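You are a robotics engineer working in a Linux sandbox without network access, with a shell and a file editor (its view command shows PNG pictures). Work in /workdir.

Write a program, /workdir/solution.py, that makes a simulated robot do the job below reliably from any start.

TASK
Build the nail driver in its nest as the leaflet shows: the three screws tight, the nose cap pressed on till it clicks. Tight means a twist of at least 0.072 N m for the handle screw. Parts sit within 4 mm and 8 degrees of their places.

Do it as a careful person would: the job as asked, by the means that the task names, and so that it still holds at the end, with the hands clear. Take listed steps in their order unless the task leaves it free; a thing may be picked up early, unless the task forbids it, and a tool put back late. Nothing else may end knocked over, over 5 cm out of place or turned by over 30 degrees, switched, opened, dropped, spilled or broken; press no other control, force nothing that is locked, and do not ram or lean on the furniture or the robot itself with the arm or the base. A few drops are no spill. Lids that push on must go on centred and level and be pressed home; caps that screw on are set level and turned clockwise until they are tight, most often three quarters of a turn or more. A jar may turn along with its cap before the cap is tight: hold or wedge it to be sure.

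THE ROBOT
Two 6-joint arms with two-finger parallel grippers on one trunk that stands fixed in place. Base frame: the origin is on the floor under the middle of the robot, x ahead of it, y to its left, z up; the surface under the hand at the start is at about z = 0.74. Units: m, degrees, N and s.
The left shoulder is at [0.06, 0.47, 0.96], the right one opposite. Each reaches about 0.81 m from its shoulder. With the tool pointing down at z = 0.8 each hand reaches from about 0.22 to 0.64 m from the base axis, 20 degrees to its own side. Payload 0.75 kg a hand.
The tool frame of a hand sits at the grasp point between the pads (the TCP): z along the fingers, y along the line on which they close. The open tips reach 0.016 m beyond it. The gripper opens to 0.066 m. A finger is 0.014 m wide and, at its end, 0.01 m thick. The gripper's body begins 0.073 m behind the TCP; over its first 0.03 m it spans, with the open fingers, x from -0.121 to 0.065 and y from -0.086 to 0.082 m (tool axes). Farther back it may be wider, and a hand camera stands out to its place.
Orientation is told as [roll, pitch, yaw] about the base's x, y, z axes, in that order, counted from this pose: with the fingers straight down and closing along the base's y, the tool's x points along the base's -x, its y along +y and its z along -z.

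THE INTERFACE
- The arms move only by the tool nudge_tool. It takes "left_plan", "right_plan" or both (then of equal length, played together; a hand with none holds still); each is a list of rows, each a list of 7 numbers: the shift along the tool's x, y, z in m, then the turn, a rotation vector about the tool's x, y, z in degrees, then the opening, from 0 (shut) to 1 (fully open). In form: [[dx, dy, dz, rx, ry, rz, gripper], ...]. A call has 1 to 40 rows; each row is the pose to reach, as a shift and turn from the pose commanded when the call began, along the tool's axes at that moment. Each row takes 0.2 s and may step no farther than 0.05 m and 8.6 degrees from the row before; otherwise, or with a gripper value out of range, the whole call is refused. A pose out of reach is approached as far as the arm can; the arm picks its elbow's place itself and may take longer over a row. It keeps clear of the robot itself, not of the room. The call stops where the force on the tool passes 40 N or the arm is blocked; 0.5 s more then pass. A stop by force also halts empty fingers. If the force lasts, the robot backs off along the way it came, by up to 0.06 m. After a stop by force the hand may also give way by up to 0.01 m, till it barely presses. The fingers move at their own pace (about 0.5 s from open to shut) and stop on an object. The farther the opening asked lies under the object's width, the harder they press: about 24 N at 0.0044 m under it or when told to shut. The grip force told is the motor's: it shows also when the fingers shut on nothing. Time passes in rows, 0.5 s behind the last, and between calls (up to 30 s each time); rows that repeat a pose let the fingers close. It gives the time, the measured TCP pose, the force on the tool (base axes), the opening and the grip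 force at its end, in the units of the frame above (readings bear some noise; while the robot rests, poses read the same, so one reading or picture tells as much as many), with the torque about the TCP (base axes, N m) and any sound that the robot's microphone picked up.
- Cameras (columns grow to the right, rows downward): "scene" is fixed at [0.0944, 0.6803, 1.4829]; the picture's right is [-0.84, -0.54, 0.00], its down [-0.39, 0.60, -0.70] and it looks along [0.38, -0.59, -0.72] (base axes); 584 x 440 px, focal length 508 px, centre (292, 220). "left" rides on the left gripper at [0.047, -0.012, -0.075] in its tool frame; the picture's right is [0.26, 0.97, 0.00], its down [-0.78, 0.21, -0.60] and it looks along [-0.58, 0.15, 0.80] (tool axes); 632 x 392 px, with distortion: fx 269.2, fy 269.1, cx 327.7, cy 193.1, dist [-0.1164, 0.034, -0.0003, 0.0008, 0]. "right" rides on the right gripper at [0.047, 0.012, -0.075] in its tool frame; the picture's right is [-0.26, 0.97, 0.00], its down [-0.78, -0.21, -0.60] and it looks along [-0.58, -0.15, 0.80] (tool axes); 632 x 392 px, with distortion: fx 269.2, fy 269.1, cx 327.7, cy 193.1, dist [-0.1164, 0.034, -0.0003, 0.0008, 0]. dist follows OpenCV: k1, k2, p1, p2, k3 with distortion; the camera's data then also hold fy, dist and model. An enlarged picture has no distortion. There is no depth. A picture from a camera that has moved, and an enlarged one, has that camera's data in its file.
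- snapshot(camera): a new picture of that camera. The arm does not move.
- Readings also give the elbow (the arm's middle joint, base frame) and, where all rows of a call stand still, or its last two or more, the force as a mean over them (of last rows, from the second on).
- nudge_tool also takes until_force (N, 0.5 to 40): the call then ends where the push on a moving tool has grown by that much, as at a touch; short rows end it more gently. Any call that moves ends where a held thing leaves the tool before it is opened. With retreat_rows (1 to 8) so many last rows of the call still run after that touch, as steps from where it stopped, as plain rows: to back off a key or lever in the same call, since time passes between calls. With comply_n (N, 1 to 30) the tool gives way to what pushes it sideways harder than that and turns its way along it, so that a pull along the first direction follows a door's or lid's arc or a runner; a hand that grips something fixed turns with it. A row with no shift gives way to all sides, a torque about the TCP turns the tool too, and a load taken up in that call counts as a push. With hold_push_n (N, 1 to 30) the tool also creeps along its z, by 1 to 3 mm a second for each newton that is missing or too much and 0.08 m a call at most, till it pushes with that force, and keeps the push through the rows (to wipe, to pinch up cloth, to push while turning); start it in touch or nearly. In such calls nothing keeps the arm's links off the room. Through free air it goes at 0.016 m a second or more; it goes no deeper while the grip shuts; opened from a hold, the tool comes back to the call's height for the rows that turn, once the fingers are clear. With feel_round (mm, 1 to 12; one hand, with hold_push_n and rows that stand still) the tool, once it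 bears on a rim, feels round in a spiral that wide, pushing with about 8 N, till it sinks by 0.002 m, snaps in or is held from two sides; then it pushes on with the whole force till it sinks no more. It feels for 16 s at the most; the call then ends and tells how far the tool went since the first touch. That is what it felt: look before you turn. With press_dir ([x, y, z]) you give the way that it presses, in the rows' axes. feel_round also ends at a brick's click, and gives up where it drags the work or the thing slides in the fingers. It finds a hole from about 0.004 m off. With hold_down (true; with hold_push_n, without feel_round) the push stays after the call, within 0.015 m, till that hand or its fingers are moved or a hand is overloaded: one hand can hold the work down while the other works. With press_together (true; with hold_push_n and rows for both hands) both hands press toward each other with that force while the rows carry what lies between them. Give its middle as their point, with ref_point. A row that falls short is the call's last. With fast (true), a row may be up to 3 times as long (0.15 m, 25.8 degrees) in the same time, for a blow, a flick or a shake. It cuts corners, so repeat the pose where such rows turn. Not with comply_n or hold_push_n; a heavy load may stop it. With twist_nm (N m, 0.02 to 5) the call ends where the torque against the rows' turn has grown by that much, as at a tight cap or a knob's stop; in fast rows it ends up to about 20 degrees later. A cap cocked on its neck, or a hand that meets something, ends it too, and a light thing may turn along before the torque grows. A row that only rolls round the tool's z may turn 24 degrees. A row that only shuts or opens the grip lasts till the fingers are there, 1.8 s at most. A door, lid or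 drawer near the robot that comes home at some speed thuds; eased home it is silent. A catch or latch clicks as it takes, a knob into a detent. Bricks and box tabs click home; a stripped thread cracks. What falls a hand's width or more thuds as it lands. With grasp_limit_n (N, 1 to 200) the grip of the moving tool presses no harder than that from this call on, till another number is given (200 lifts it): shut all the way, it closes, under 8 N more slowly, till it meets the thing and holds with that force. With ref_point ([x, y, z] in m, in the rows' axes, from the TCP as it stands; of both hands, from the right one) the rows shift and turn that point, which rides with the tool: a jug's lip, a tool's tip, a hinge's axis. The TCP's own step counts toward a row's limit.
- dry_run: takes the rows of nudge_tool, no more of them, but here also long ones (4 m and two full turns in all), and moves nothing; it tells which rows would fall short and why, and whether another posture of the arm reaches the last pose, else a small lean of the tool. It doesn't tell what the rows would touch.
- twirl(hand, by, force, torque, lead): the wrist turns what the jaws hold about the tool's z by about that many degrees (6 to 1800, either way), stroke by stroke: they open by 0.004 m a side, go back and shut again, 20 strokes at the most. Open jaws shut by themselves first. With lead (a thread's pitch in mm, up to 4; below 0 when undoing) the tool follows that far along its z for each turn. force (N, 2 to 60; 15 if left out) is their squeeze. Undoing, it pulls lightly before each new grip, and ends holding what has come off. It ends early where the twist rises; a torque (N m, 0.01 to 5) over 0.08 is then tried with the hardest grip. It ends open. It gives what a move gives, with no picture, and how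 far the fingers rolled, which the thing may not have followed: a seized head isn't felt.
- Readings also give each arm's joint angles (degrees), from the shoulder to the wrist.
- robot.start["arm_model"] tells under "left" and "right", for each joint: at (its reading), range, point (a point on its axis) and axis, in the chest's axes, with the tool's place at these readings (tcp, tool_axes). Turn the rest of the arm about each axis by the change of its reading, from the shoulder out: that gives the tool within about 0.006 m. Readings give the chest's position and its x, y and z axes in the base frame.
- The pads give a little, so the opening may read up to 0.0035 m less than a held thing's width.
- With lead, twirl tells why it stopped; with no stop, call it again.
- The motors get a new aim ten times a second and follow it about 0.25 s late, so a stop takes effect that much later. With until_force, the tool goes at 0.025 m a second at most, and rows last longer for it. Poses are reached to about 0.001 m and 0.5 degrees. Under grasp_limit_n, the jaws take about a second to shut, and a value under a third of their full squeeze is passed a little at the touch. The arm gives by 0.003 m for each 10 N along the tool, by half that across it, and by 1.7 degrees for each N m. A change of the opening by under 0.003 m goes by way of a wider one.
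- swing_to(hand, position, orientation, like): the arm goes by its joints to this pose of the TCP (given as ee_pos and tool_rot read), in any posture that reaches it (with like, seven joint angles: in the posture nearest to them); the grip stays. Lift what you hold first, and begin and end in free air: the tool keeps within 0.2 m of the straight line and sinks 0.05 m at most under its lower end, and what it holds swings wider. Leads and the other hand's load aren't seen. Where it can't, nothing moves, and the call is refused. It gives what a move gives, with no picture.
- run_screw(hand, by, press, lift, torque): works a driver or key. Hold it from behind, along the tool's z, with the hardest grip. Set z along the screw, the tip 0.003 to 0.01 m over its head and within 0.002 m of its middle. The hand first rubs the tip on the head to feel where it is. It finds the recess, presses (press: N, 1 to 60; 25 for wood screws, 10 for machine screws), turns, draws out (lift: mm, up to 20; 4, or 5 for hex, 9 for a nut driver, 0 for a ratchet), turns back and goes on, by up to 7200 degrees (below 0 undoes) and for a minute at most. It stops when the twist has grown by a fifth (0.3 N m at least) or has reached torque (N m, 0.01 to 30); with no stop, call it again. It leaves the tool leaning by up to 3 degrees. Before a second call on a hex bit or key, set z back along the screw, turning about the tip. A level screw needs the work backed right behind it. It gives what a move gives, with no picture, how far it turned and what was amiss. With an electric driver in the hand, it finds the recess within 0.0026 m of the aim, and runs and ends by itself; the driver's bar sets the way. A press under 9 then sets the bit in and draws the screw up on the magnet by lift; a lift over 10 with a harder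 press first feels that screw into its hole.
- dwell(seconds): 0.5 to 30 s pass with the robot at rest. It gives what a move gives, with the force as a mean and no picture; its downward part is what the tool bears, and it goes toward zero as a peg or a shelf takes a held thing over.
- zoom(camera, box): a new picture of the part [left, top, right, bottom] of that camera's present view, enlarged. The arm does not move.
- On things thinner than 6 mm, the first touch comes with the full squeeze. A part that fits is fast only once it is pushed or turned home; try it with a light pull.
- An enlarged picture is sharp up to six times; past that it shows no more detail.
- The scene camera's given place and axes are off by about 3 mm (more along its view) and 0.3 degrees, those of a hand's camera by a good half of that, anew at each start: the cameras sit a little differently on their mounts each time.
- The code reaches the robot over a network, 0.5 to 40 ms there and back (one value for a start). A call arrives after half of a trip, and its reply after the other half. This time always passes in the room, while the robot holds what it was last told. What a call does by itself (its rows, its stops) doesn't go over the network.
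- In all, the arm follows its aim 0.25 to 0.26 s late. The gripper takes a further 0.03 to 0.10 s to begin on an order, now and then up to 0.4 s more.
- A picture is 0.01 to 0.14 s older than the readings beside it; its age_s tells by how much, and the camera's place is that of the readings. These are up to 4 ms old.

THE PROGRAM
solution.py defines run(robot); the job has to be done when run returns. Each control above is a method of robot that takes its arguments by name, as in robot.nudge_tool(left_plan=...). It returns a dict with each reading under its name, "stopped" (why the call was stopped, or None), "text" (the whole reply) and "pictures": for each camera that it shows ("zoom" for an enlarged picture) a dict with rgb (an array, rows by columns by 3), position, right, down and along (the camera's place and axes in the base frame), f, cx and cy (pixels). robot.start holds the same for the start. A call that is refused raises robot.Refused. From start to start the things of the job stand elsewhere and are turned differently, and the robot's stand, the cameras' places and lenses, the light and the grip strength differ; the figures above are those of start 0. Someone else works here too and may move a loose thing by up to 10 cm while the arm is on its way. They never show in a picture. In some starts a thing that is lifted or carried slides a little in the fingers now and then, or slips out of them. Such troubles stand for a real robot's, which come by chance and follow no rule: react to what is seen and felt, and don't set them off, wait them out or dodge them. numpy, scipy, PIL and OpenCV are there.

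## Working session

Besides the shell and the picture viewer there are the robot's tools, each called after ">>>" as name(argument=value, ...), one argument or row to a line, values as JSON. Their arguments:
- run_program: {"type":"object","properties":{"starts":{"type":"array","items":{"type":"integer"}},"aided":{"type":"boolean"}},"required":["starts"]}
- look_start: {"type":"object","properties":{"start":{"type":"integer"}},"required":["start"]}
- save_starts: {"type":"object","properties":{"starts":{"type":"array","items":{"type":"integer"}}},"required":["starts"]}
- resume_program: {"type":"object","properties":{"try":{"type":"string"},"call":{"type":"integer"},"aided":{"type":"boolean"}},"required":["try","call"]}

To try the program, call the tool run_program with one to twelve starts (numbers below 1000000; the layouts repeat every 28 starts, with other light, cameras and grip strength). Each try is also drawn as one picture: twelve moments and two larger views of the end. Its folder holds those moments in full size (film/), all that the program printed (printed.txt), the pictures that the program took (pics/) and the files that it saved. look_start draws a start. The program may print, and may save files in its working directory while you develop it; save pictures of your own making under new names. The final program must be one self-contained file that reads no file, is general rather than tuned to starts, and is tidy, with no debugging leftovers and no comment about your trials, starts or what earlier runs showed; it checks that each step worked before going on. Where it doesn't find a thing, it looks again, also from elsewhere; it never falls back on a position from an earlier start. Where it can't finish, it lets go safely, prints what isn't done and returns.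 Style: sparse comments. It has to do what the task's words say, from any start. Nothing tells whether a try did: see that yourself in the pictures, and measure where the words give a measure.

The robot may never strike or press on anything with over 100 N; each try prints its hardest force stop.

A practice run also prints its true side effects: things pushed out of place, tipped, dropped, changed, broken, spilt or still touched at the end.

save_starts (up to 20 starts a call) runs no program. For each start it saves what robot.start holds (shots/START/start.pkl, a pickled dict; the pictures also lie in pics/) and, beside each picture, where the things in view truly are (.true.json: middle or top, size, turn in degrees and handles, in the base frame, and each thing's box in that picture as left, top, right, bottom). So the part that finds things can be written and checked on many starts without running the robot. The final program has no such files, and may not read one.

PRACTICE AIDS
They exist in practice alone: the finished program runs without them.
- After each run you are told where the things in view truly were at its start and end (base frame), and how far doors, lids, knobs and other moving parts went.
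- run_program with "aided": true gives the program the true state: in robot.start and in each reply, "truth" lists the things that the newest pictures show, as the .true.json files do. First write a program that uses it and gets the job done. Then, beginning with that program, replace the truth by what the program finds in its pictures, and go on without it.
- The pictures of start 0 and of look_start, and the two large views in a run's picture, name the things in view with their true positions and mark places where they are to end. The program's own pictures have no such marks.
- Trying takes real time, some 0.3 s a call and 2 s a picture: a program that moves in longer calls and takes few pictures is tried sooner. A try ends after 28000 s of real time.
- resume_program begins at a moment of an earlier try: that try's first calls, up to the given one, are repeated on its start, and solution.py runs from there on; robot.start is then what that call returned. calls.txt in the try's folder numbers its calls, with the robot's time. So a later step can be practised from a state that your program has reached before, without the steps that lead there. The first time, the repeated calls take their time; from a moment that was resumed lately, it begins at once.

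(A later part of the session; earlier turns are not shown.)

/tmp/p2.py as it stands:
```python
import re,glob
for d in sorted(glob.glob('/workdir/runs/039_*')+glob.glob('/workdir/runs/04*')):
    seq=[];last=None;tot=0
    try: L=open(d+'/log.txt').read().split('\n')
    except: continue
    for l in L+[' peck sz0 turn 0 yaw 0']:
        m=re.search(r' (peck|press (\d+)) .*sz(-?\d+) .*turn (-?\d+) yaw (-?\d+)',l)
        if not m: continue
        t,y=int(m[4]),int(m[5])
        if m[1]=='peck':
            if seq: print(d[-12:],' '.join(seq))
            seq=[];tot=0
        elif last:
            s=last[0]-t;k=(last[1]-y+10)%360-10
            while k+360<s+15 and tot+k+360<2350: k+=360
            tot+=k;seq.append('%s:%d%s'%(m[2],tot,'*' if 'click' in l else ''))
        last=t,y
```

```bash
cd /workdir && awk '/CHECKPOINT driver/{f=1} f' runs/045_start1033/log.txt | grep -E ' (press|peck) ' | sed -E 's/\(\[.*\], \[/ F[/; s/\]\) \[.*$/]/' | cut -c1-175 | awk 'NR<=18 || (NR>=62)' | head -48; echo; awk '/CHECKPOINT driver/{f=1} f' runs/045_start1018/log.txt | grep -v ' align ' | sed -E 's/\(\[.*\], \[/ F[/; s/\]\) \[.*$/]/' | cut -c1-175 | head -120 | awk '!/put back/ || (++n%3==1)'
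```

```text
698 1689s peck [-5.25 -2.02 -1.7 ] [0. 0.] B[7. 3.] z7 sz4 ax[-0.01, 0.0] turn -0 yaw 156
708 1711s peck [-0.03  1.03 -1.79] [-2.5  -1.21] B[ 0. -1.] z8 sz4 ax[-0.01, 0.01] turn -107 yaw 68
710 1727s press 7 [-0.66 -1.  ] [-2.65 -1.32  3.41] B[3. 4.] z5 sz4 ax[-0.02, -0.02] turn -484 yaw 58  F[2.0, 4.4, -9.4]
712 1738s press 9 [-0.28  1.6 ] [2.58 1.84 6.05] B[-5. -2.] z3 sz2 ax[0.02, 0.0] turn -1429 yaw -165  F[1.3, 2.4, -3.6]
714 1755s press 11 [ 2.16 -1.38] [ 3.43 -1.1   9.94] B[-6.  3.] z0 sz-0 ax[0.01, -0.02] turn -2350 yaw 142  F[-4.4, -0.6, -7.1]
716 1766s press 12 [-6.07  2.95] [-8.66  2.84  9.93] B[7. 1.] z0 sz-0 ax[-0.01, -0.04] turn -3540 yaw 141  F[-0.6, -1.6, -6.8]
718 1774s press 12 [ 2.01 -0.  ] [3.91 0.49 9.51] B[-6.  4.] z0 sz-0 ax[0.02, -0.03] turn -3977 yaw 141  F[-6.7, -4.5, -5.0]
720 1783s press 12 [-3.52  1.66] [-6.89  1.3  10.12] B[6. 3.] z0 sz-0 ax[-0.02, -0.04] turn -4605 yaw 141  F[2.8, -1.7, -7.3]
722 1791s press 12 [0.34 0.83] [-0.25  1.68  9.95] B[-2. -7.] z0 sz-0 ax[0.0, 0.03] turn -5195 yaw 142  F[-6.7, -7.5, 0.0]
737 1818s peck [0.25 0.45 2.67] [-2.5  -0.59] B[-1. -1.] z3 sz-0 ax[0.0, 0.0] turn -5195 yaw 142
739 1829s press 7 [-3.83  1.64] [-6.75  1.9   3.04] B[ 7. -2.] z0 sz-0 ax[-0.02, 0.0] turn -5786 yaw 141  F[4.3, 0.6, -8.7]
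741 1842s press 9 [1.94 0.3 ] [ 5.06 -0.24  2.76] B[-5. -5.] z0 sz-0 ax[0.02, 0.03] turn -6308 yaw 141  F[-4.2, -3.2, -4.1]
743 1854s press 11 [ 3.06 -2.05] [ 3.01 -1.66  2.41] B[-5. -4.] z0 sz-0 ax[0.01, 0.04] turn -7834 yaw 142  F[5.7, 2.7, -4.3]
745 1864s press 12 [ 3.16 -2.07] [ 5.22 -2.38  3.36] B[-8. -5.] z0 sz-0 ax[0.02, 0.04] turn -9035 yaw 142  F[-0.8, -0.4, -5.2]
747 1874s press 12 [ 0.81 -1.  ] [ 2.23 -1.4   3.28] B[-6. -5.] z0 sz-0 ax[0.02, 0.04] turn -10410 yaw 142  F[-5.0, -2.1, -5.6]
749 1883s press 12 [ 0.77 -1.1 ] [ 2.85 -1.47  3.46] B[-5. -5.] z0 sz-0 ax[0.02, 0.04] turn -11210 yaw 142  F[-1.6, 0.4, -5.7]
751 1891s press 12 [-0.19  1.49] [0.98 0.53 3.03] B[-5. -8.] z0 sz-0 ax[0.02, 0.04] turn -11859 yaw 142  F[-4.5, -0.1, -3.8]
782 1936s peck [-0.26 -0.4  -0.32] [-2.35 -0.32] B[0. 0.] z2 sz-0 ax[-0.01, 0.0] turn -11972 yaw 142
1025 2475s press 12 [ 0.1  -0.36] [-1.95 -1.04  0.93] B[0. 0.] z1 sz-0 ax[-0.02, 0.01] turn -36058 yaw 43  F[-2.6, -0.5, -7.7]
1027 2485s press 12 [-2.07  0.32] [-1.37 -0.08  2.05] B[1. 0.] z1 sz-0 ax[-0.01, 0.0] turn -36600 yaw 43  F[5.6, 3.3, -4.8]
1029 2494s press 12 [1.47 0.01] [-0.53 -0.78  1.46] B[0. 0.] z2 sz-0 ax[-0.03, 0.0] turn -37119 yaw 38  F[-3.2, -2.0, -7.1]
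1031 2501s press 12 [-1.61  0.03] [-0.52 -0.03  3.23] B[0. 0.] z2 sz-0 ax[-0.01, 0.0] turn -37350 yaw 34  F[5.1, 4.7, -8.9]
1118 2619s peck [-0.05  0.15  0.01] [0. 0.] B[ 0. -1.] z7 sz4 ax[0.0, 0.0] turn -37823 yaw 88
1120 2626s press 7 [-1.74  2.82] [-1.24  4.98  7.26] B[ 2. -9.] z1 sz4 ax[0.01, 0.04] turn -38511 yaw -1  F[3.9, 3.9, -6.7]
1122 2632s press 9 [ 0.61 -0.55] [ 1.08 -0.94  7.65] B[  0. -10.] z0 sz4 ax[0.0, 0.06] turn -39514 yaw 57  F[2.2, 1.2, -5.0]
1124 2638s press 11 [ 3.13 -1.29] [ 5.45 -1.03  8.01] B[-5. -9.] z0 sz4 ax[0.01, 0.06] turn -40916 yaw 57  F[-2.1, 0.4, -4.0]
1126 2645s press 12 [ 1.97 -1.06] [ 3.54 -1.02  8.48] B[ -3. -11.] z0 sz4 ax[0.01, 0.07] turn -42146 yaw 101  F[-0.9, -0.1, -5.2]
1128 2651s press 12 [ 0.6  -2.46] [ 2.56 -3.38  7.72] B[-2. -9.] z0 sz4 ax[0.02, 0.06] turn -43410 yaw 106  F[-1.4, -2.5, -3.1]
1130 2655s press 12 [0.71 5.59] [ 0.75  9.36 18.9 ] B[  0. -21.] z-10 sz4 ax[0.0, 0.09] turn -43550 yaw 106  F[-4.7, -4.8, -6.8]
1157 2688s peck [-3.54 -1.16 -3.6 ] [-0.03  0.09] B[3. 0.] z9 sz4 ax[-0.01, -0.01] turn -43648 yaw 22
1170 2706s peck [ 2.66 -1.89 -2.41] [-2.15 -0.61] B[-3. -3.] z8 sz4 ax[0.0, 0.01] turn -43830 yaw -139
1193 2735s peck [-1.2  -0.14 -1.64] [-0.56 -1.74] B[0. 0.] z6 sz4 ax[-0.01, -0.01] turn -43869 yaw -154
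1195 2743s press 7 [-3.41  2.05] [-6.18  3.73  7.62] B[ 8. -1.] z0 sz4 ax[-0.03, -0.02] turn -44207 yaw -154  F[6.0, 3.0, -8.9]
1197 2751s press 9 [-2.75  1.78] [-6.11  1.31  7.24] B[8. 1.] z0 sz4 ax[-0.03, -0.03] turn -45329 yaw -152  F[1.2, -4.4, -5.0]
1199 2760s press 12 [-1.2  -1.08] [-2.98 -0.93  6.22] B[ 5. -6.] z1 sz4 ax[-0.03, 0.02] turn -46621 yaw -107  F[6.3, 6.7, -2.1]
1201 2769s press 12 [ 5.45 -2.37] [ 7.73 -3.    7.05] B[-7. -4.] z0 sz4 ax[0.0, 0.02] turn -47922 yaw -94  F[2.1, 2.4, -4.7]
1203 2777s press 12 [ 3.39 -1.39] [ 3.51 -1.56  6.19] B[-4. -7.] z0 sz4 ax[-0.01, 0.03] turn -48913 yaw -70  F[-2.3, -0.5, -2.1]
1205 2785s press 12 [ 1.86 -1.29] [ 3.65 -1.78  7.83] B[-4. -7.] z0 sz4 ax[0.0, 0.03] turn -49696 yaw -51  F[2.2, 2.6, -4.8]
1229 2825s peck [ 0.46  0.67 -1.43] [-1.28 -1.83] B[0. 0.] z7 sz4 ax[-0.01, 0.0] turn -49707 yaw -56
1231 2833s press 7 [-4.1   1.98] [-5.98  3.13  6.53] B[ 6. -4.] z0 sz4 ax[-0.02, 0.01] turn -50126 yaw -85  F[1.6, -0.2, -10.1]
1233 2841s press 9 [-2.75  1.88] [-5.41  1.34  7.13] B[ 7. -4.] z0 sz4 ax[-0.03, 0.01] turn -51201 yaw -73  F[-1.2, -4.7, -4.3]
1235 2850s press 12 [ 5.73 -3.73] [ 7.51 -3.84  6.83] B[-6. -4.] z0 sz4 ax[0.0, 0.04] turn -52574 yaw 1  F[0.7, 3.9, -5.7]
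1237 2858s press 12 [0.89 0.3 ] [1.66 0.18 7.3 ] B[-2. -9.] z0 sz4 ax[-0.01, 0.04] turn -53827 yaw 4  F[-3.5, -3.1, -6.1]
1239 2865s press 12 [ 1.16 -1.28] [ 2.11 -2.07  7.4 ] B[-3. -9.] z0 sz4 ax[0.0, 0.05] turn -54614 yaw 31  F[-3.1, -1.4, -5.1]
1241 2871s press 12 [ 2.55 -1.35] [ 1.53 -1.66  6.  ] B[ -2. -10.] z1 sz4 ax[-0.02, 0.06] turn -55405 yaw 31  F[-0.5, -0.7, -3.9]

651 1586s CHECKPOINT driver cpu 198 {'swing_to': 1, 'nudge_tool': 924, 'zoom': 277}
654 1593s sight driver 0.92 [-2.28  1.01  2.02  0.66  0.08  0.06]
657 1597s pick miss [ 0.46  0.42 -1.28]
658 1598s pick width 42.1
660 1602s lifted [0.85] [ 1.32  0.   -0.36 -0.48  0.52 -0.4 ]
660 1602s slid 0.3
699 1668s aim left [-0.56 -0.67 12.37] B[ 0. -1.] z12 sz4 ax[0.0, 0.0] turn -0 yaw 86
701 1676s peck [-0.49 -1.23  0.42] [0. 0.] B[0. 0.] z6 sz4 ax[0.0, -0.01] turn -0 yaw 86
703 1692s press 7 [-1.09  0.51] [-1.76  0.27  0.97] B[0. 0.] z4 sz4 ax[0.01, -0.01] turn -665 yaw 144  F[0.0, 0.9, -6.8]
705 1705s press 9 [-1.6   0.48] [-1.97  0.79  3.76] B[0. 1.] z2 sz0 ax[0.01, -0.02] turn -1762 yaw 128  F[1.8, 1.5, -4.9]
707 1721s press 11 [-1.23  0.72] [-2.35  0.85  6.56] B[0. 0.] z2 sz-0 ax[0.01, -0.02] turn -2656 yaw -3  F[-3.7, -4.1, -7.4]
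709 1730s press 12 [-1.38  1.81] [-1.36  1.5   9.07] B[0. 0.] z1 sz-0 ax[0.01, -0.03] turn -3248 yaw -2  F[10.2, 10.6, -6.2]
711 1738s press 12 [-0.93  1.06] [-1.9   1.68 12.3 ] B[0. 0.] z2 sz-0 ax[0.01, -0.02] turn -3878 yaw -3  F[5.6, 4.1, -4.3]
713 1746s press 12 [-0.69  0.69] [-1.39  1.24 13.93] B[0. 0.] z2 sz-0 ax[0.01, -0.02] turn -4197 yaw -6  F[0.3, -0.6, -5.6]
715 1755s press 12 [ 0.69 -0.83] [-1.12 -1.28 15.12] B[0. 0.] z1 sz-0 ax[0.0, -0.01] turn -4607 yaw -6  F[3.1, 2.3, -5.5]
717 1761s rise 0.50 [-0.02  0.04 -0.53] T[0, 1, -1] t0 y-6.0
747 1811s aim left [ 0.05 -0.64 14.69] B[-1. -1.] z15 sz-0 ax[-0.01, -0.01] turn -4619 yaw -6
749 1816s peck [-0.44  2.46  3.67] [-0.29 -0.74] B[ 0. -2.] z4 sz-0 ax[0.0, -0.01] turn -4619 yaw -6
769 1847s aim left [ 0.55 -1.   14.69] B[ 0. -1.] z15 sz-0 ax[0.0, -0.01] turn -4619 yaw -6
771 1851s peck [ 0.04 -0.33  4.77] [-0.56  0.74] B[0. 0.] z2 sz-0 ax[-0.01, -0.01] turn -4619 yaw -6
791 1881s aim left [-0.63  0.16 12.65] B[-1. -1.] z13 sz-0 ax[0.0, -0.01] turn -4619 yaw -6
793 1884s peck [ 1.08 -0.04  3.68] [-0.53  0.54] B[-1. -1.] z4 sz-0 ax[0.0, -0.01] turn -4619 yaw -6
795 1888s rise 0.14 [-0.26 -1.17 -0.71] T[0, 0, -1] t0 y-6.0
824 1927s aim left [-0.17  0.11 13.1 ] B[ 0. -1.] z13 sz-0 ax[0.0, -0.02] turn -4619 yaw -6
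826 1930s peck [ 0.37 -0.18  2.53] [0.11 0.52] B[ 0. -1.] z3 sz-0 ax[0.0, -0.01] turn -4619 yaw -6
828 1937s press 7 [0.21 0.2 ] [-0.72  0.18  2.54] B[0. 0.] z1 sz-0 ax[-0.01, -0.02] turn -4969 yaw -6  F[-1.2, -1.0, -8.1]
830 1945s press 9 [-0.51  0.44] [-1.27  0.16  2.24] B[0. 0.] z2 sz-0 ax[-0.01, -0.03] turn -5364 yaw -10  F[0.8, 3.2, -7.6]
832 1954s press 11 [-0.7   0.96] [-1.02  1.71  6.53] B[0. 0.] z1 sz-0 ax[-0.01, -0.03] turn -5785 yaw -12  F[9.9, 6.2, -3.9]
834 1963s press 12 [-0.46  0.49] [-0.59  1.02  7.95] B[0. 0.] z3 sz-0 ax[0.0, -0.03] turn -6489 yaw -12  F[-6.2, -6.3, -4.3]
836 1971s press 12 [-0.36  0.29] [-0.99  0.46 11.66] B[0. 0.] z1 sz-0 ax[-0.01, -0.03] turn -7128 yaw -12  F[-0.9, -0.5, -7.6]
838 1978s press 12 [-0.96  0.16] [-1.39 -0.62 12.42] B[0. 0.] z2 sz-0 ax[0.0, -0.03] turn -7521 yaw -15  F[9.6, 10.8, -7.4]
840 1985s press 12 [-1.02  1.23] [-1.06  1.57 15.3 ] B[0. 0.] z2 sz-0 ax[0.0, -0.04] turn -7883 yaw -20  F[1.3, 2.1, -7.3]
842 1990s rise 0.73 [-0.08  0.81 -0.56] T[0, 1, -1] t0 y-20.0
868 2026s aim left [-0.51  0.3   6.71] B[-2.  0.] z8 sz-0 ax[0.0, -0.01] turn -7884 yaw -20
870 2030s peck [ 0.11 -1.03  0.6 ] [0.34 0.41] B[-2.  1.] z4 sz-0 ax[0.0, -0.01] turn -7922 yaw -20
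872 2038s press 12 [-0.71  0.23] [-1.2  -0.82 -1.06] B[-1.  2.] z4 sz-0 ax[0.0, -0.02] turn -9296 yaw -20  F[14.3, 13.0, -4.1]
874 2049s press 12 [-0.82  2.33] [-1.93  3.27  4.93] B[0. 0.] z1 sz-0 ax[-0.01, -0.02] turn -9843 yaw -24  F[9.8, 9.9, -5.8]
876 2057s press 12 [-1.69  0.42] [-2.48  0.19  4.85] B[ 0. -1.] z2 sz-0 ax[-0.01, 0.0] turn -10232 yaw -26  F[1.2, -0.3, -5.1]
878 2065s press 12 [0.07 0.34] [-0.79  0.49  6.73] B[0. 0.] z1 sz-0 ax[-0.01, 0.0] turn -10564 yaw -26  F[4.9, 6.9, -5.2]
882 2073s tip [ 2.27  2.2  -1.48] [0.63 0.76] [ 3.46  0.34 -3.2  -0.77 -1.17 -0.23]
884 2081s rise 0.79 [-0.01  0.48 -0.24] T[0, 1, -1] t0 y-26.0
885 2086s slid 24.5
885 2086s slid 24.5
894 2101s put back [-5.92 -3.86 -0.73] [0.67] [ 0.25 -0.04  0.56 -0.12  1.23  0.26] B[  50. -282.] z30 sz4 ax[-0.02, -0.02] turn -10564 yaw -112
907 2119s put back [-3.41 -2.34 -0.18] [0.67] [ 0.25 -0.04  0.56 -0.12  1.23  0.26] B[  50. -282.] z30 sz4 ax[-0.01, -0.02] turn -10722 yaw -112
923 2140s put back [-3.97 -2.19 -0.16] [0.67] [ 0.25 -0.04  0.56 -0.12  1.23  0.26] B[  48. -281.] z30 sz4 ax[-0.01, -0.02] turn -11200 yaw -112
933 2155s sight driver 0.84 [1.02 1.34 2.48 1.07 0.99 2.82]
935 2157s pick miss [ 0.45 -0.36  0.16]
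936 2158s pick width 41.9
938 2162s lifted [0.84] [ 0.79  0.04 -0.59 -0.64  1.44 -0.92]
938 2162s slid 0.8
953 2190s aim left [ 0.2  -0.23 12.3 ] B[ 1. -1.] z11 sz4 ax[-0.01, 0.01] turn -11262 yaw -112
955 2193s peck [-1.99 -1.3  -2.91] [0. 0.] B[2. 0.] z8 sz4 ax[-0.02, 0.01] turn -11262 yaw -112
973 2222s aim left [ 0.51  0.53 14.31] B[ 0. -1.] z12 sz4 ax[-0.01, 0.0] turn -11262 yaw -112
975 2227s peck [-1.03 -2.43 -3.02] [-1.19 -0.78] B[1. 0.] z6 sz4 ax[-0.01, 0.0] turn -11262 yaw -112
1006 2276s aim left [ 0.81 -0.02 12.44] B[0. 0.] z11 sz4 ax[-0.01, 0.0] turn -11262 yaw -111
1008 2280s peck [-0.07 -0.5  -1.51] [-1.81 -2.24] B[0. 0.] z6 sz4 ax[-0.02, -0.01] turn -11262 yaw -111
1010 2290s press 7 [-0.45 -0.21] [-0.79 -0.44  2.08] B[0. 0.] z5 sz4 ax[-0.02, 0.0] turn -11765 yaw 115  F[2.0, 3.8, -6.7]
1012 2299s press 9 [ 0.5  -0.13] [0.23 0.65 4.74] B[0. 0.] z3 sz2 ax[-0.02, -0.01] turn -12657 yaw -57  F[-0.2, -1.1, -5.6]
1014 2309s press 11 [-0.43  0.93] [-0.8   0.78  5.76] B[0. 0.] z2 sz-0 ax[-0.02, -0.01] turn -13684 yaw 168  F[-0.1, 0.6, -6.3]
1016 2318s press 12 [ 0.07 -0.36] [-0.87  0.34  8.34] B[1. 0.] z1 sz-0 ax[-0.02, 0.0] turn -14154 yaw 168  F[6.5, 6.0, -4.5]
1018 2327s press 12 [-0.84  0.81] [-1.37  0.51 10.9 ] B[0. 0.] z2 sz-0 ax[-0.01, -0.01] turn -14635 yaw 164  F[-1.7, -1.7, -7.1]
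1020 2334s press 12 [-0.43 -0.1 ] [-1.3  -0.34 12.01] B[0. 0.] z2 sz-0 ax[-0.02, 0.0] turn -14913 yaw 159  F[1.7, 4.1, -7.0]
1022 2342s press 12 [-0.05  0.43] [-1.06  0.46 13.79] B[0. 0.] z2 sz-0 ax[-0.02, -0.01] turn -15193 yaw 157  F[4.1, 2.8, -5.3]
1026 2348s tip [0.13 1.89 1.62] [0.73 0.73] [ 7.06 -0.16 -3.86 -0.7  -0.5  -0.1 ]
1028 2354s rise 0.67 [-0.15  0.08 -1.36] T[0, 0, -1] t0 y157.0
1029 2359s slid 8.7
1050 2393s aim left [ 0.15 -0.38 12.57] B[ 0. -1.] z11 sz4 ax[0.0, -0.01] turn -15193 yaw 112
1052 2398s peck [-0.42  0.46  0.87] [0. 0.] B[0. 0.] z6 sz4 ax[-0.01, -0.02] turn -15193 yaw 111
1054 2409s press 7 [ 0.17 -0.76] [-0.38 -0.94  1.16] B[0. 0.] z4 sz2 ax[-0.01, -0.01] turn -16071 yaw -50  F[1.1, 3.1, -6.0]
1056 2420s press 9 [0.76 1.05] [0.17 1.81 4.1 ] B[0. 0.] z2 sz0 ax[-0.01, -0.02] turn -17091 yaw 12  F[9.1, 8.9, -5.1]
1058 2431s press 11 [0.57 0.84] [0.66 1.46 5.65] B[0. 1.] z2 sz-0 ax[0.0, -0.02] turn -17841 yaw 30  F[2.0, -0.2, -5.7]
1060 2440s press 12 [-0.07 -0.36] [-0.35  0.03  8.8 ] B[0. 0.] z1 sz-0 ax[0.0, -0.02] turn -18342 yaw 30  F[-0.4, 0.4, -6.8]
1062 2450s press 12 [0.14 1.2 ] [ 0.18  1.95 12.03] B[0. 0.] z1 sz-0 ax[0.0, -0.02] turn -18970 yaw 25  F[0.0, -3.3, -3.9]
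1064 2458s press 12 [ 0.15 -0.64] [-0.34 -0.57 13.11] B[0. 0.] z1 sz-0 ax[0.0, -0.01] turn -19334 yaw 25  F[0.7, 1.1, -5.5]
1066 2465s press 12 [0.67 1.12] [ 0.31  1.38 15.3 ] B[0. 0.] z1 sz-0 ax[-0.01, -0.02] turn -19704 yaw 19  F[0.9, 2.2, -5.6]
1068 2470s rise 0.53 [-0.02 -0.06  0.14] T[0, 0, -1] t0 y18.0
1102 2514s aim left [0.35 0.34 8.23] B[-1. -2.] z6 sz-0 ax[0.0, 0.0] turn -19718 yaw 18
1104 2519s peck [-0.22 -2.05 -1.42] [-0.25  0.28] B[0. 0.] z2 sz-0 ax[0.0, -0.02] turn -19718 yaw 17
1106 2529s press 12 [-0.11  0.34] [-0.31  0.5   2.4 ] B[0. 0.] z1 sz-0 ax[0.01, -0.01] turn -20150 yaw 18  F[-1.0, 1.2, -6.0]
1108 2538s press 12 [0.19 1.75] [-0.18  2.15  6.23] B[0. 0.] z1 sz-0 ax[0.0, -0.02] turn -20778 yaw 18  F[-5.4, -4.4, -6.3]
1110 2545s press 12 [-0.44 -1.7 ] [-0.79 -2.12  7.31] B[0. 0.] z1 sz-0 ax[0.01, 0.01] turn -21053 yaw 18  F[6.4, 7.1, -7.2]
1112 2552s press 12 [0.29 1.88] [0.07 2.29 8.09] B[0. 0.] z2 sz-0 ax[0.0, -0.02] turn -21301 yaw 13  F[-2.8, -4.1, -2.9]
1116 2558s tip [-1.34  0.01  2.86] [1.   0.86] [ 6.03 -0.17 -3.57  0.22  0.75  0.02]
1118 2563s rise 0.62 [ 0.03 -0.14  0.24] T[1, -1, -1] t0 y13.0
1128 2579s put back [-7.26 -5.97 -4.27] [0.98] [ 0.44  0.06 -0.33 -0.12  0.76 -0.08] B[  52. -284.] z30 sz-0 ax[-0.03, -0.03] turn -21595 yaw 157
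1146 2600s put back [-6.37 -3.58 -4.02] [0.98] [ 0.44  0.06 -0.33 -0.12  0.76 -0.08] B[  53. -285.] z30 sz-0 ax[-0.04, -0.03] turn -22807 yaw 157
1157 2613s put back [-7.32 -3.7  -4.22] [0.98] [ 0.44  0.06 -0.33 -0.12  0.76 -0.08] B[  51. -283.] z30 sz-0 ax[-0.04, -0.03] turn -24047 yaw 157
1172 2630s put back [-3.31 -0.31  1.63] [0.98] [ 0.08  0.06 -0.1  -0.06 -0.02  0.07] B[  44. -291.] z24 sz-0 ax[-0.01, 0.01] turn -25154 yaw 157
1184 2644s put back [-6.62 -4.33 -4.33] [0.98] [ 0.08  0.06 -0.1  -0.06 -0.02  0.07] B[  47. -290.] z30 sz-0 ax[-0.03, 0.0] turn -26307 yaw 157
1200 2662s put back [-6.77 -3.44 -4.71] [0.98] [ 0.08  0.06 -0.1  -0.06 -0.02  0.07] B[  50. -294.] z30 sz-0 ax[-0.03, 0.0] turn -27828 yaw 157
1212 2677s put back [-7.66 -2.64 -4.32] [1.] [-0.11  0.02 -0.1   0.11 -1.3   0.46] B[  56. -291.] z30 sz-0 ax[-0.03, -0.02] turn -29394 yaw 157
1222 2691s put back [-6.01 -4.5  -4.35] [1.] [-0.11  0.02 -0.1   0.11 -1.3   0.46] B[  57. -285.] z30 sz-0 ax[-0.03, -0.03] turn -30899 yaw 157
1233 2705s put back [-6.7  -4.64 -4.35] [1.] [ 0.03  0.02 -0.03 -0.04 -0.01  0.01] B[  54. -280.] z30 sz-0 ax[-0.04, -0.03] turn -32377 yaw 157
1244 2720s put back [-6.76 -2.79 -4.27] [1.] [ 0.03  0.02 -0.03 -0.04 -0.01  0.01] B[  49. -281.] z30 sz-0 ax[-0.04, -0.03] turn -34000 yaw 157
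```

```bash
cd /workdir && diff /tmp/src_c15/k_driver.py src/k_driver.py | grep '^<' | cut -c1-170; python /tmp/p2.py | grep -E '^4[23]_' | awk '{s=$1; $1=""; printf "%s:%s\n", substr(s,1,2) substr(s,9), $0}' | awk '{k=$1; $1=""; a[k]=a[k] " |" $0} END{for(k in a) print k a[k]}' | sort | cut -c1-260
```

```text
<         for force in [7] * int(1 + max(height, 0) / 1.4) + [9, 10, 11]:
<             reply = arm.push(frame(tool[:3, :3], np.r_[tool[:2, 3] + aside, arm.pose[2, 3] - 1.5 * MM]), -force * Z, 1.0)
<             if norm(miss) > 9 * MM or arm.miss(tool)[2] > height + 8 or reply['stopped']:
<         home = self.rack.pose
<         for attempt in range(30):
<             arm.feel(raised(tool, 54))
<         self.rack.pose = self.pick(driver, move, 85)
<             self.tighten(move.arm, screw, place.spin)
<         return True
```

```bash
cd /workdir && echo 1015; grep -v -E ' (align|step|over|arrived|pose_of|pick)' runs/045_start1015/log.txt | awk '/CHECKPOINT button /{f=1} f' | cut -c1-200 | head -32; echo 1032; grep -v -E ' (align|step|over|arrived|pose_of|pick)' runs/045_start1032/log.txt | awk '/CHECKPOINT screw1/{f=1} f' | cut -c1-200 | head -44
```

```text
1015
344 856s CHECKPOINT button cpu 122 {'swing_to': 1, 'nudge_tool': 410, 'zoom': 143}
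344 859s stopover 2.5 1.7 0.7
344 859s ASIDE button 0 ('left', array([-73.4 ,  41.67,   1.  ]))
347 867s sight button 0.00 [-0.01 -0.   -0.   -0.    0.   -0.  ]
347 867s LOST button Lost the button has moved [([0.651, 0.007, 0.747], 0, 41.0)]
347 867s FIND button [561.35  50.38 747.  ]
354 886s inspect button [561.35  50.38 755.  ] 3 0.02 (array([568.91,  33.66, 747.  ]), array([0., 0., 1.]))
370 918s inspect button [650.  16. 747.] 3 0.68 (array([651.24,  13.18, 747.  ]), array([0., 0., 1.]))
370 922s ASIDE button 0 None
370 922s PLAN button None
370 925s ROOM [-0.9  -0.43  0.  ] False ('right', np.float64(1.3061224489795922), array([ 0.37, -0.52, -0.77]))
370 931s ROOM [0.9  0.43 0.  ] False ('right', np.float64(0.5102040816326533), array([ 0.38,  0.18, -0.91]))
370 938s ROOM [ 0.43 -0.9   0.  ] False ('right', np.float64(0.18367346938775497), array([ 0.18, -0.18, -0.97]))
370 945s ROOM [-0.43  0.9   0.  ] False ('right', np.float64(0.18367346938775497), array([-0.05,  0.25, -0.97]))
370 945s Traceback (most recent call last):
  File "solution.py", line 2407, in run
    try: B.build()
         ~~~~~~~^^
  File "solution.py", line 2180, in build
    self.persist(part, lambda: self.set_ram(6.5, 2.4) if part is self.ram else part.fitted or self.fit(part))
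    ~~~~~~~~~~~~^^^^^^^^^^^^^^^^^^^^^^^^^^^^^^^^^^^^^^^^^^^^^^^^^^^^^^^^^^^^^^^^^^^^^^^^^^^^^^^^^^^^^^^^^^^^^
  File "solution.py", line 2019, in persist
       ~~~~^^
  File "solution.py", line 2180, in <lambda>
    self.persist(part, lambda: self.set_ram(6.5, 2.4) if part is self.ram else part.fitted or self.fit(part))
                                                                                              ~~~~~~~~^^^^^^
  File "solution.py", line 2108, in fit
    raise Failed('the %s is out of reach' % part.name)
<run_path>.Failed: the button is out of reach

371 963s UNDONE ['the button is not in its place', 'the drilled half is not in its place', 'the screw is not in its place', 'the screw is not in its place', 'the screw is not in its place', 'the cap i
371 963s CHECKPOINT end cpu 149 {'swing_to': 1, 'nudge_tool': 464, 'zoom': 154}
1032
462 1078s CHECKPOINT screw1 cpu 138 {'swing_to': 1, 'nudge_tool': 571, 'zoom': 189}
462 1079s PLAN screw ('right', 0.83, 6, 3.7, array([-0.26,  0.  , -0.97]), array([-0.26,  0.  , -0.97]))
465 1089s sight screw 0.00 [ 0.    0.01 -0.    0.   -0.   -5.  ]
465 1089s LOST screw Lost the screw has moved [([0.355, 0.056, 0.774], 0, -113.0), ([0.282, -0.063, 0.76], 0, 95.0), ([0.336, -0.463, 0.743], 84, -148.0)]
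465 1089s FIND screw [ 254.48 -400.78  754.45]
472 1108s inspect screw [ 254.48 -400.78  755.  ] 4 0.17 (array([ 258.26, -389.35,  743.54]), array([-1. ,  0. ,  0.1]))
490 1151s inspect screw [ 326.   -456.    743.54] 3 0.72 (array([ 332.96, -461.59,  743.54]), array([-1. ,  0. ,  0.1]))
490 1174s ASIDE screw 0 None
490 1175s PLAN screw None
490 1183s ROOM [-0.97 -0.22  0.  ] False ('right', np.float64(0.18367346938775497), array([-0.08, -0.25, -0.97]))
490 1192s ROOM [0.97 0.22 0.  ] True ('right', np.float64(1.0), array([ 0.18, -0.55, -0.82]))
497 1216s shoved [-34.51  -7.76   1.25]
498 1218s FIND driver [ 380.7  -405.41  856.  ]
550 1309s block [  20.37   28.71    0.     -0.     -0.   -110.6 ]
550 1346s ASIDE screw 0 None
550 1347s PLAN screw None
550 1347s Traceback (most recent call last):
  File "solution.py", line 2407, in run
    try: B.build()
         ~~~~~~~^^
  File "solution.py", line 2191, in build
    self.persist(screw, lambda: screw.fitted or self.fit(screw))
    ~~~~~~~~~~~~^^^^^^^^^^^^^^^^^^^^^^^^^^^^^^^^^^^^^^^^^^^^^^^^
  File "solution.py", line 2019, in persist
       ~~~~^^
  File "solution.py", line 2191, in <lambda>
    self.persist(screw, lambda: screw.fitted or self.fit(screw))
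                                                ~~~~~~~~^^^^^^^
  File "solution.py", line 2108, in fit
    raise Failed('the %s is out of reach' % part.name)
<run_path>.Failed: the screw is out of reach

551 1370s UNDONE ['the screw is not in its place', 'the screw is not in its place', 'the cap is not in its place', 'a screw is not tight', 'a screw is not tight', 'a screw is not tight', 'the cap has 
551 1370s CHECKPOINT end cpu 220 {'swing_to': 1, 'nudge_tool': 723, 'zoom': 225}
551 1370s FINAL pegged half T[0, 0, 0] t0 y-90.0
551 1370s FINAL tube T[-1, 1, 0] t90 y-1.0
551 1370s FINAL buffer T[-1, 0, 0] t90 y-180.0
551 1370s FINAL ram T[-2, 0, 0] t90 y0.0
551 1370s FINAL ram spring T[-1, 1, -1] t90 y-180.0
551 1370s FINAL button spring T[-1, 0, 0] t90 y180.0
551 1370s FINAL button T[-2, 0, 0] t0 y-90.0
551 1370s FINAL drilled half T[0, 0, 1] t0 y-90.0
551 1370s FINAL screw T[0, 0, 4] t0 y-113.0
551 1370s FINAL screw T[-4, -51, -10] t0 y95.0
```

```bash
cd /workdir && for d in runs/039_* runs/04[0-5]_*; do awk -v d=$(basename $d) '/ sight /{s=$0} /LOST/{ if (s ~ /sight .* 0\.[0-3][0-9] /) {l=$0; getline; printf "%s %s || %s\n", d, substr(l,1,130), substr($0,index($0,"FIND"),50)}; s=""}' $d/log.txt 2>/dev/null; done | sed -E 's/ [0-9]+s LOST//; s/Lost( the .* moved)?//' | cut -c1-200; ls -d runs/039_* runs/04[0-5]_* | wc -l; python /tmp/p2.py | grep -E '^04[23]' | awk '{k=$1; $1=""; a[k]=a[k] " |" $0} END{for(k in a) print k a[k]}' | sort | cut -c1-250
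```

```text
039_start140 371 ram   [([0.412, 0.023, 0.763], 90, 180.0)] || 374 1326s check ram 0 [0.74] [0.74] [-4.14  0.4   
039_start140 382 ram   [([0.412, 0.022, 0.763], 90, -180.0)] || 385 1347s check ram 2 [0.67] [0.63 0.63 0.67] [-4.
039_start140 405 ram   [([0.412, 0.02, 0.763], 90, -180.0)] || 411 1405s check ram 5 [0.9] [0.54 0.57 0.54 0.35 0
039_start140 430 ram   [([0.412, 0.019, 0.763], 90, 180.0)] || 433 1456s check ram 0 [0.85] [0.85] [-1.39 -0.51 -
039_start140 443 ram   [([0.412, 0.019, 0.763], 90, -179.0)] || 446 1479s check ram 0 [0.77] [0.77] [-0.69 -0.21  
039_start140 455 ram   [([0.412, 0.018, 0.763], 90, -180.0)] || 455 1496s Traceback (most recent call last):
039_start142 249 ram   [([0.412, -0.076, 0.763], 90, 0.0)] || 252 867s check ram 0 [0.86] [0.86] [-5.71  0.01  0
039_start142 261 ram   [([0.413, -0.076, 0.763], 90, 0.0)] || 264 887s check ram 0 [0.83] [0.83] [-5.54  0.85  0
039_start142 273 ram   [([0.413, -0.076, 0.763], 90, -180.0)] || 276 911s check ram 0 [0.83] [0.83] [-5.65  0.    0
039_start142 283 ram   [([0.412, -0.076, 0.763], 90, 180.0)] || 286 930s check ram 0 [0.84] [0.84] [-6.02  0.83 -0
039_start142 292 ram   [([0.413, -0.075, 0.763], 90, 180.0)] || 297 954s check ram 0 [0.73] [0.73] [-6.4   0.37 -0
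039_start142 305 ram   [([0.413, -0.076, 0.763], 90, 180.0)] || 308 977s check ram 0 [0.78] [0.78] [-6.25 -0.02  0
039_start142 318 ram   [([0.412, -0.075, 0.763], 90, 180.0)] || 321 1001s check ram 0 [0.65] [0.65] [-6.89  0.06 -
039_start142 329 ram   [([0.412, -0.074, 0.761], 99, 164.0)] || 329 1020s Traceback (most recent call last):
039_start147 269 ram   [([0.462, -0.089, 0.763], 90, -180.0)] || 272 952s check ram 0 [0.7] [0.7] [6.21 0.12 0.06] 
039_start147 357 button   [([0.539, -0.043, 0.747], 0, 43.0)] || FIND button [561.5   51.76 747.  ]
039_start150 212 tube   [([0.563, -0.104, 0.787], 90, 11.0)] || FIND tube [ 442.14 -104.41  819.8 ]
039_start150 221 tube   [([0.563, -0.106, 0.762], 90, -170.0)] || FIND tube [434.44 -67.47 758.  ]
039_start151 252 ram   [([0.411, -0.129, 0.763], 90, 0.0)] || 255 877s check ram 0 [0.68] [0.68] [-3.53  0.52 -0
039_start151 261 ram   [([0.413, -0.128, 0.763], 90, 0.0)] || 266 900s check ram 0 [0.7] [0.7] [-3.52 -0.55 -0.5
039_start151 272 ram   [([0.412, -0.128, 0.763], 90, 0.0)] || 276 921s check ram 1 [0.65] [0.59 0.65 0.59 0.37 0
039_start151 285 ram   [([0.412, -0.129, 0.763], 90, 0.0)] || 289 950s check ram 0 [0.74] [0.74] [-4.09  0.07 -0
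039_start151 296 ram   [([0.412, -0.128, 0.763], 90, -180.0)] || 301 980s check ram 0 [0.73] [0.73] [-4.71 -0.13 -0
039_start151 308 ram   [([0.412, -0.127, 0.763], 90, -179.0)] || 311 1002s check ram 0 [0.67] [0.67] [-5.42  0.61 -
039_start151 318 ram   [([0.413, -0.126, 0.763], 90, -180.0)] || 321 1023s check ram 10 [0.76] [0.63 0.63 0.62 0.4 
039_start151 333 ram   [([0.413, -0.126, 0.763], 90, 180.0)] || 333 1053s Traceback (most recent call last):
039_start153 374 ram   [([0.462, -0.039, 0.763], 90, 0.0)] || 377 1268s check ram 0 [0.72] [0.72] [ 5.52 -0.07  
039_start153 385 ram   [([0.463, -0.038, 0.763], 90, -180.0)] || 388 1289s check ram 0 [0.8] [0.8] [ 5.45 -0.12  0.
039_start153 396 ram   [([0.463, -0.037, 0.763], 90, 180.0)] || 399 1310s check ram 0 [0.73] [0.73] [ 4.79  0.87 -
039_start156 247 ram   [([0.471, 0.0, 0.781], 90, 3.0)] || 251 888s check ram 8 [0.27] [ 0.15  0.12  0.15  0.
039_start158 215 ram   [([0.413, -0.028, 0.763], 90, 180.0)] || 218 812s check ram 9 [0.71] [0.58 0.59 0.58 0.33 0
039_start158 230 ram   [([0.413, -0.027, 0.763], 90, -180.0)] || 233 862s check ram 0 [0.73] [0.73] [-5.71 -0.35  0
039_start158 240 ram   [([0.413, -0.026, 0.763], 90, 180.0)] || 244 886s check ram 5 [0.8] [0.6  0.62 0.6  0.32 0.
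039_start158 251 ram   [([0.412, -0.025, 0.763], 90, 180.0)] || 255 910s check ram 0 [0.68] [0.68] [-5.99  0.46 -0
039_start158 262 ram   [([0.413, -0.026, 0.763], 90, -180.0)] || 265 928s check ram 0 [0.69] [0.69] [-7.14 -0.21 -0
039_start158 272 ram   [([0.413, -0.024, 0.763], 90, -180.0)] || 278 960s check ram 1 [0.66] [0.51 0.66] [-7.19 -0.
039_start158 288 ram   [([0.412, -0.024, 0.761], 99, 177.0)] || 291 993s check ram 0 [0.52] [0.52 0.52 0.41 0.32 0
039_start158 300 ram   [([0.412, -0.024, 0.761], 99, 178.0)] || 300 1010s Traceback (most recent call last):
039_start161 287 ram   [([0.462, 0.073, 0.763], 90, 180.0)] || 292 965s check ram 0 [0.72] [0.72] [-1.53  0.13 -0
039_start161 299 ram   [([0.463, 0.069, 0.763], 90, 180.0)] || 304 996s check ram 0 [0.82] [0.82] [1.45 0.62 0.07
039_start161 311 ram   [([0.463, 0.066, 0.763], 90, 180.0)] || 314 1016s check ram 0 [0.8] [0.8] [1.97 0.18 0.15]
039_start161 321 ram   [([0.462, 0.065, 0.763], 90, 180.0)] || 325 1040s check ram 0 [0.88] [0.88] [5.28 0.65 0.3
039_start161 355 ram spring   [([0.403, -0.429, 0.749], 90, 116.0)] || FIND ram spring [ 495.93 -388.7   748.8 ]
039_start161 389 ram spring   [([0.403, -0.429, 0.749], 90, 116.0)] || FIND ram spring [ 404.33 -428.9   748.8 ]
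039_start162 269 ram   [([0.412, 0.023, 0.763], 90, 180.0)] || 272 917s check ram 0 [0.7] [0.7] [-3.92 -0.36 -0.3
039_start162 279 ram   [([0.412, 0.022, 0.763], 90, -180.0)] || 284 942s check ram 1 [0.7] [0.65 0.7 ] [-2.8  -0.3
039_start162 294 ram   [([0.412, 0.021, 0.763], 90, 180.0)] || 297 970s check ram 0 [0.76] [0.76] [-2.78 -0.2   0
039_start162 314 ram   [([0.413, 0.019, 0.763], 90, 180.0)] || 317 1009s check ram 0 [0.8] [0.8] [-1.06 -0.06 -0.
039_start162 323 ram   [([0.412, 0.018, 0.763], 90, 180.0)] || 328 1033s check ram 3 [0.66] [0.64 0.39 0.64 0.66]
039_start162 374 ram   [([0.413, 0.012, 0.763], 90, 180.0)] || 378 1184s check ram 0 [0.84] [0.84] [6.19 0.79 0.0
039_start162 386 ram   [([0.413, 0.011, 0.763], 90, 180.0)] || 389 1208s check ram 0 [0.65] [0.65] [7.75 0.69 0.0
039_start162 399 ram   [([0.413, 0.01, 0.763], 90, 180.0)] || 403 1240s check ram 3 [0.79] [0.52 0.44 0.52 0.79]
039_start162 412 ram   [([0.413, 0.009, 0.763], 89, 180.0)] || 415 1267s check ram 0 [0.87] [0.87] [10.41  0.95  
039_start162 423 ram   [([0.413, 0.007, 0.763], 89, 180.0)] || 426 1291s check ram 0 [0.76] [0.76] [10.79  0.8  -
039_start162 436 ram   [([0.413, 0.007, 0.763], 89, 180.0)] || 441 1324s check ram 3 [0.81] [0.56 0.44 0.56 0.81]
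039_start162 449 ram   [([0.413, 0.007, 0.763], 89, 179.0)] || 453 1358s check ram 0 [1.] [1.] [10.18  0.69 -0.75
039_start162 463 ram   [([0.413, 0.007, 0.763], 89, 179.0)] || 463 1388s Traceback (most recent call last):
039_start166 282 ram   [([0.461, -0.134, 0.763], 90, 180.0)] || 287 930s check ram 5 [0.95] [0.56 0.45 0.56 0.59 0
039_start166 296 ram   [([0.462, -0.134, 0.763], 90, -180.0)] || 299 953s check ram 0 [0.71] [0.71] [ 0.85 -0.08 -0
039_start166 305 ram   [([0.463, -0.133, 0.763], 90, -180.0)] || 310 978s check ram 7 [0.71] [0.53 0.5  0.53 0.4  0
039_start166 321 ram   [([0.462, -0.132, 0.763], 90, -180.0)] || 326 1025s check ram 0 [0.83] [0.83] [-0.04 -0.39 -
039_start166 332 ram   [([0.462, -0.132, 0.763], 90, 180.0)] || 337 1047s check ram 0 [0.65] [0.65] [-1.65 -0.02 -
039_start166 343 ram   [([0.462, -0.131, 0.763], 90, 180.0)] || 348 1073s check ram 1 [0.74] [0.62 0.74] [-2.27 -0
039_start166 354 ram   [([0.462, -0.13, 0.763], 90, -180.0)] || 354 1088s Traceback (most recent call last):
041_start170 342 button   [([0.559, 0.194, 0.747], 0, 110.0)] || FIND button [546.47 253.68 747.  ]
041_start170 1013 screw   [([0.318, -0.011, 0.774], 0, 167.0), ([0.384, -0.118, 0.774], 0, 9.0), ([0.325, -0.141, 0.749], 84, -4 || FIND screw [ 322.25 -142.8   748.64]
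041_start187 417 drilled half   [([0.636, -0.008, 0.749], 0, 2.0)] || FIND drilled half [570.37 -11.67 748.5 ]
041_start189 448 button spring   [([0.375, -0.073, 0.744], 90, 107.0)] || FIND button spring [378.37 -72.53 744.5 ]
042_start197 137 screw   [([0.448, -0.169, 0.76], 0, 127.0), ([0.389, -0.111, 0.749], 84, -24.0), ([0.409, -0.26, 0.754], 0, -64 || FIND screw [ 391.54 -106.94  748.64  391.3  -107.2
042_start197 736 screw   [([0.391, -0.211, 0.754], 0, 141.0), ([0.392, -0.098, 0.749], 84, -34.0), ([0.434, -0.117, 0.774], 0, - || FIND screw [392.49 -97.6  748.64]
042_start198 170 tube   [([0.541, -0.202, 0.786], 90, -17.0)] || 174 1239s check tube 4 [0.27] [0.17 0.17 0.11 0.11
042_start198 457 tube   [([0.412, -0.164, 0.763], 90, 1.0)] || FIND tube [372.43  21.72 758.  ]
042_start198 893 tube   [([0.412, -0.164, 0.763], 90, 1.0)] || FIND tube [372.55  16.54 758.  ]
042_start198 956 tube   [([0.412, -0.164, 0.763], 90, 1.0)] || 956 4876s Traceback (most recent call last):
042_start208 260 ram spring   [([0.488, -0.09, 0.783], 90, 2.0)] || FIND ram spring [490.15 -89.49 785.81 446.58   7.0
043_start239 414 drilled half   [([0.602, 0.312, 0.749], 0, 1.0)] || FIND drilled half [610.35 303.75 748.5 ]
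043_start245 464 button spring   [([0.421, 0.142, 0.771], 90, 0.0)] || 467 1386s check button spring 0 [0.6] [0.6  0.6  0
043_start245 702 screw   [([0.517, -0.023, 0.743], 84, 88.0), ([0.456, 0.155, 0.774], 0, 24.0), ([0.434, 0.032, 0.774], 0, 114.0 || FIND screw [521.16 -22.64 743.54]
043_start245 723 screw   [([0.51, 0.002, 0.743], 84, 122.0), ([0.456, 0.155, 0.774], 0, 24.0), ([0.434, 0.032, 0.774], 0, 114.0) || FIND screw [512.11   0.63 743.54]
043_start247 431 drilled half   [([0.539, 0.094, 0.749], 0, -104.0)] || FIND drilled half [531.97 161.89 748.5 ]
045_start1015 347 button  [([0.651, 0.007, 0.747], 0, 41.0)] || FIND button [561.35  50.38 747.  ]
045_start1019 373 button  the fingers missed the button [([0.542, -0.11, 0.747], 0, -146.0)] || FIND button [ 546.34 -108.14  747.  ]
045_start1027 468 screw  [([0.412, -0.308, 0.754], 0, 118.0), ([0.443, -0.368, 0.754], 0, -160.0), ([0.366, - || FIND screw [ 442.71 -373.48  754.45]
045_start1032 465 screw  [([0.355, 0.056, 0.774], 0, -113.0), ([0.282, -0.063, 0.76], 0, 95.0), ([0.336, -0.4 || FIND screw [ 254.48 -400.78  754.45]
045_start1033 265 ram  the fingers missed the ram [([0.411, -0.027, 0.763], 90, 0.0)] || 268 598s check ram 0 [0.77] [0.77] [-5.7  -0.47 -1
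73
042_start196 | 7:972 7:1082 7:1734 7:1896 9:2156 10:2172 11:2172 | 7:805 7:1207 7:1921 7:2213 9:2216 10:2217 11:2219 | 7:835 7:1468 7:2220 7:2222 9:2228 10:2232 11:2232 | 7:0 7:6 9:369 10:377 11:739
042_start197 | 7:201 7:879 7:1959 7:2260 9:2260 10:2260 11:2260 | 7:47 7:684 7:1761 7:2064 9:2379 10:2688 11:2678 | 7:336 7:1218 7:1844 7:2237 7:2243 9:2246 10:2246 11:2255 | 7:360 7:720 7:1440 7:1800 9:1800 10:2160 11:2160 | 7:0 9:370 10:730 11:737 
042_start200 | 7:589 7:1225 7:1989 7:2237 9:2237 10:2240 11:2240 | 7:586 7:1175 7:1707 7:2238 9:2242 10:2244 11:2252 | 7:9 7:378 7:383 7:385 9:745 10:750 11:1112 | 7:691 7:1301 7:1997 7:2244 9:2247 10:2247 11:2254
042_start204 | 7:603 7:1104 7:1741 7:2231 9:2231 10:2242 11:2251 | 7:460 7:722 7:1142 7:1768 9:2237 10:2240 11:2239 | 7:360 9:361 10:721 11:724 | 7:855 7:1137 7:1815 7:1815 9:2006 10:2234 11:2234 | 7:4 7:5 9:1085 10:1085 11:1445 | 7:0 7:3 9:363 10:36
042_start205 | 7:658 7:1517 7:2189 7:2233 9:2261 10:2261 11:2264 | 7:406 7:934 7:1377 7:2016 9:2228 10:2229 11:2230 | 7:397 7:1139 7:1778 7:2287 9:2287 10:2287 11:2287
042_start208 | 7:522 7:1272 7:1996 7:2236 9:2245 10:2245 11:2247 | 7:638 7:1507 7:2157 7:2239 9:2239 10:2239 11:2239 | 7:629 7:1360 7:2120 7:2243 9:2244 10:2252 11:2252
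042_start212 | 7:439 7:1136 7:1973 7:2244 9:2297 10:2298* 11:2298 | 7:784 7:1473 7:2239 7:2244 9:2244 10:2244 11:2244 | 7:752 7:1114 7:1856 7:2182 9:2215 10:2219 11:2219
043_start226 | 7:595 7:1267 7:2046 7:2229 9:2289* 10:2294 11:2294 | 7:354 7:758 7:1333 7:2128 9:2234 10:2246 11:2249 | 7:463 7:1220 7:2012 7:2193 9:2197 10:2197 11:2200
043_start229 | 7:818 7:1149 7:1952 7:2243 9:2246 10:2253 11:2265 | 7:606 7:1013 7:1753 7:2218 9:2224 10:2232 11:2232 | 7:721 7:1070 7:1417 7:2068 9:2244 10:2248 11:2248
043_start238 | 7:448 7:869 7:1541 7:2237 9:2247 10:2250 11:2258 | 7:493 7:739 7:1401 7:1743 9:2225 10:2234 11:2234 | 7:666 7:1482 7:2162 7:2209 9:2228 10:2239 11:2242
043_start239 | 7:723 7:843 7:1553 7:1890 9:2233 10:2242 11:2246 | 7:747 7:1182 7:1753 7:2111 9:2235 10:2241 11:2241 | 7:677 7:1491 7:2228 7:2231 9:2232 10:2232 11:2232
043_start241 | 7:602 7:1149 7:1644 7:2183 9:2241 10:2241 11:2241 | 7:818 7:1341 7:1998 7:2234 9:2238 10:2244 11:2261 | 7:561 7:628 7:1220 7:1826 9:2235 10:2242 11:2242
043_start242 | 7:657 7:1274 7:1829 7:2232 9:2235 10:2238 11:2238 | 7:838 7:1710 7:2230 7:2233 9:2234 10:2240 11:2241 | 7:767 7:1247 7:1738 7:2142 9:2235 10:2238 11:2241
043_start245 | 7:922 7:1013 7:1706 7:1995 9:2244 10:2243 11:2246 | 7:768 7:909 7:1519 7:1631 9:2225 10:2228 11:2229 | 7:662 7:1269 7:2115 7:2233 9:2237 10:2237 11:2245
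043_start246 | 7:505 7:734 7:1170 7:1938 9:2231 10:2241 11:2247 | 7:572 7:999 7:1644 7:1694 9:2238 10:2242 11:2248 | 7:764 7:920 7:1653 9:1935 10:2243 11:2253
043_start247 | 7:647 7:827 7:908 7:1279 9:1536 10:2245 11:2251 | 7:542 7:934 7:1500 7:2107 9:2247 10:2247 11:2251 | 7:756 7:990 7:1492 7:2238 9:2242 10:2264 11:2271
043_start251 | 7:483 7:1032 7:1830 7:2232 9:2239 10:2238 11:2249 | 7:630 7:1121 7:1923 7:2170 9:2242 10:2245 11:2251 | 7:629 7:1527 7:2233 7:2233 9:2300* 10:2301 11:2304
```

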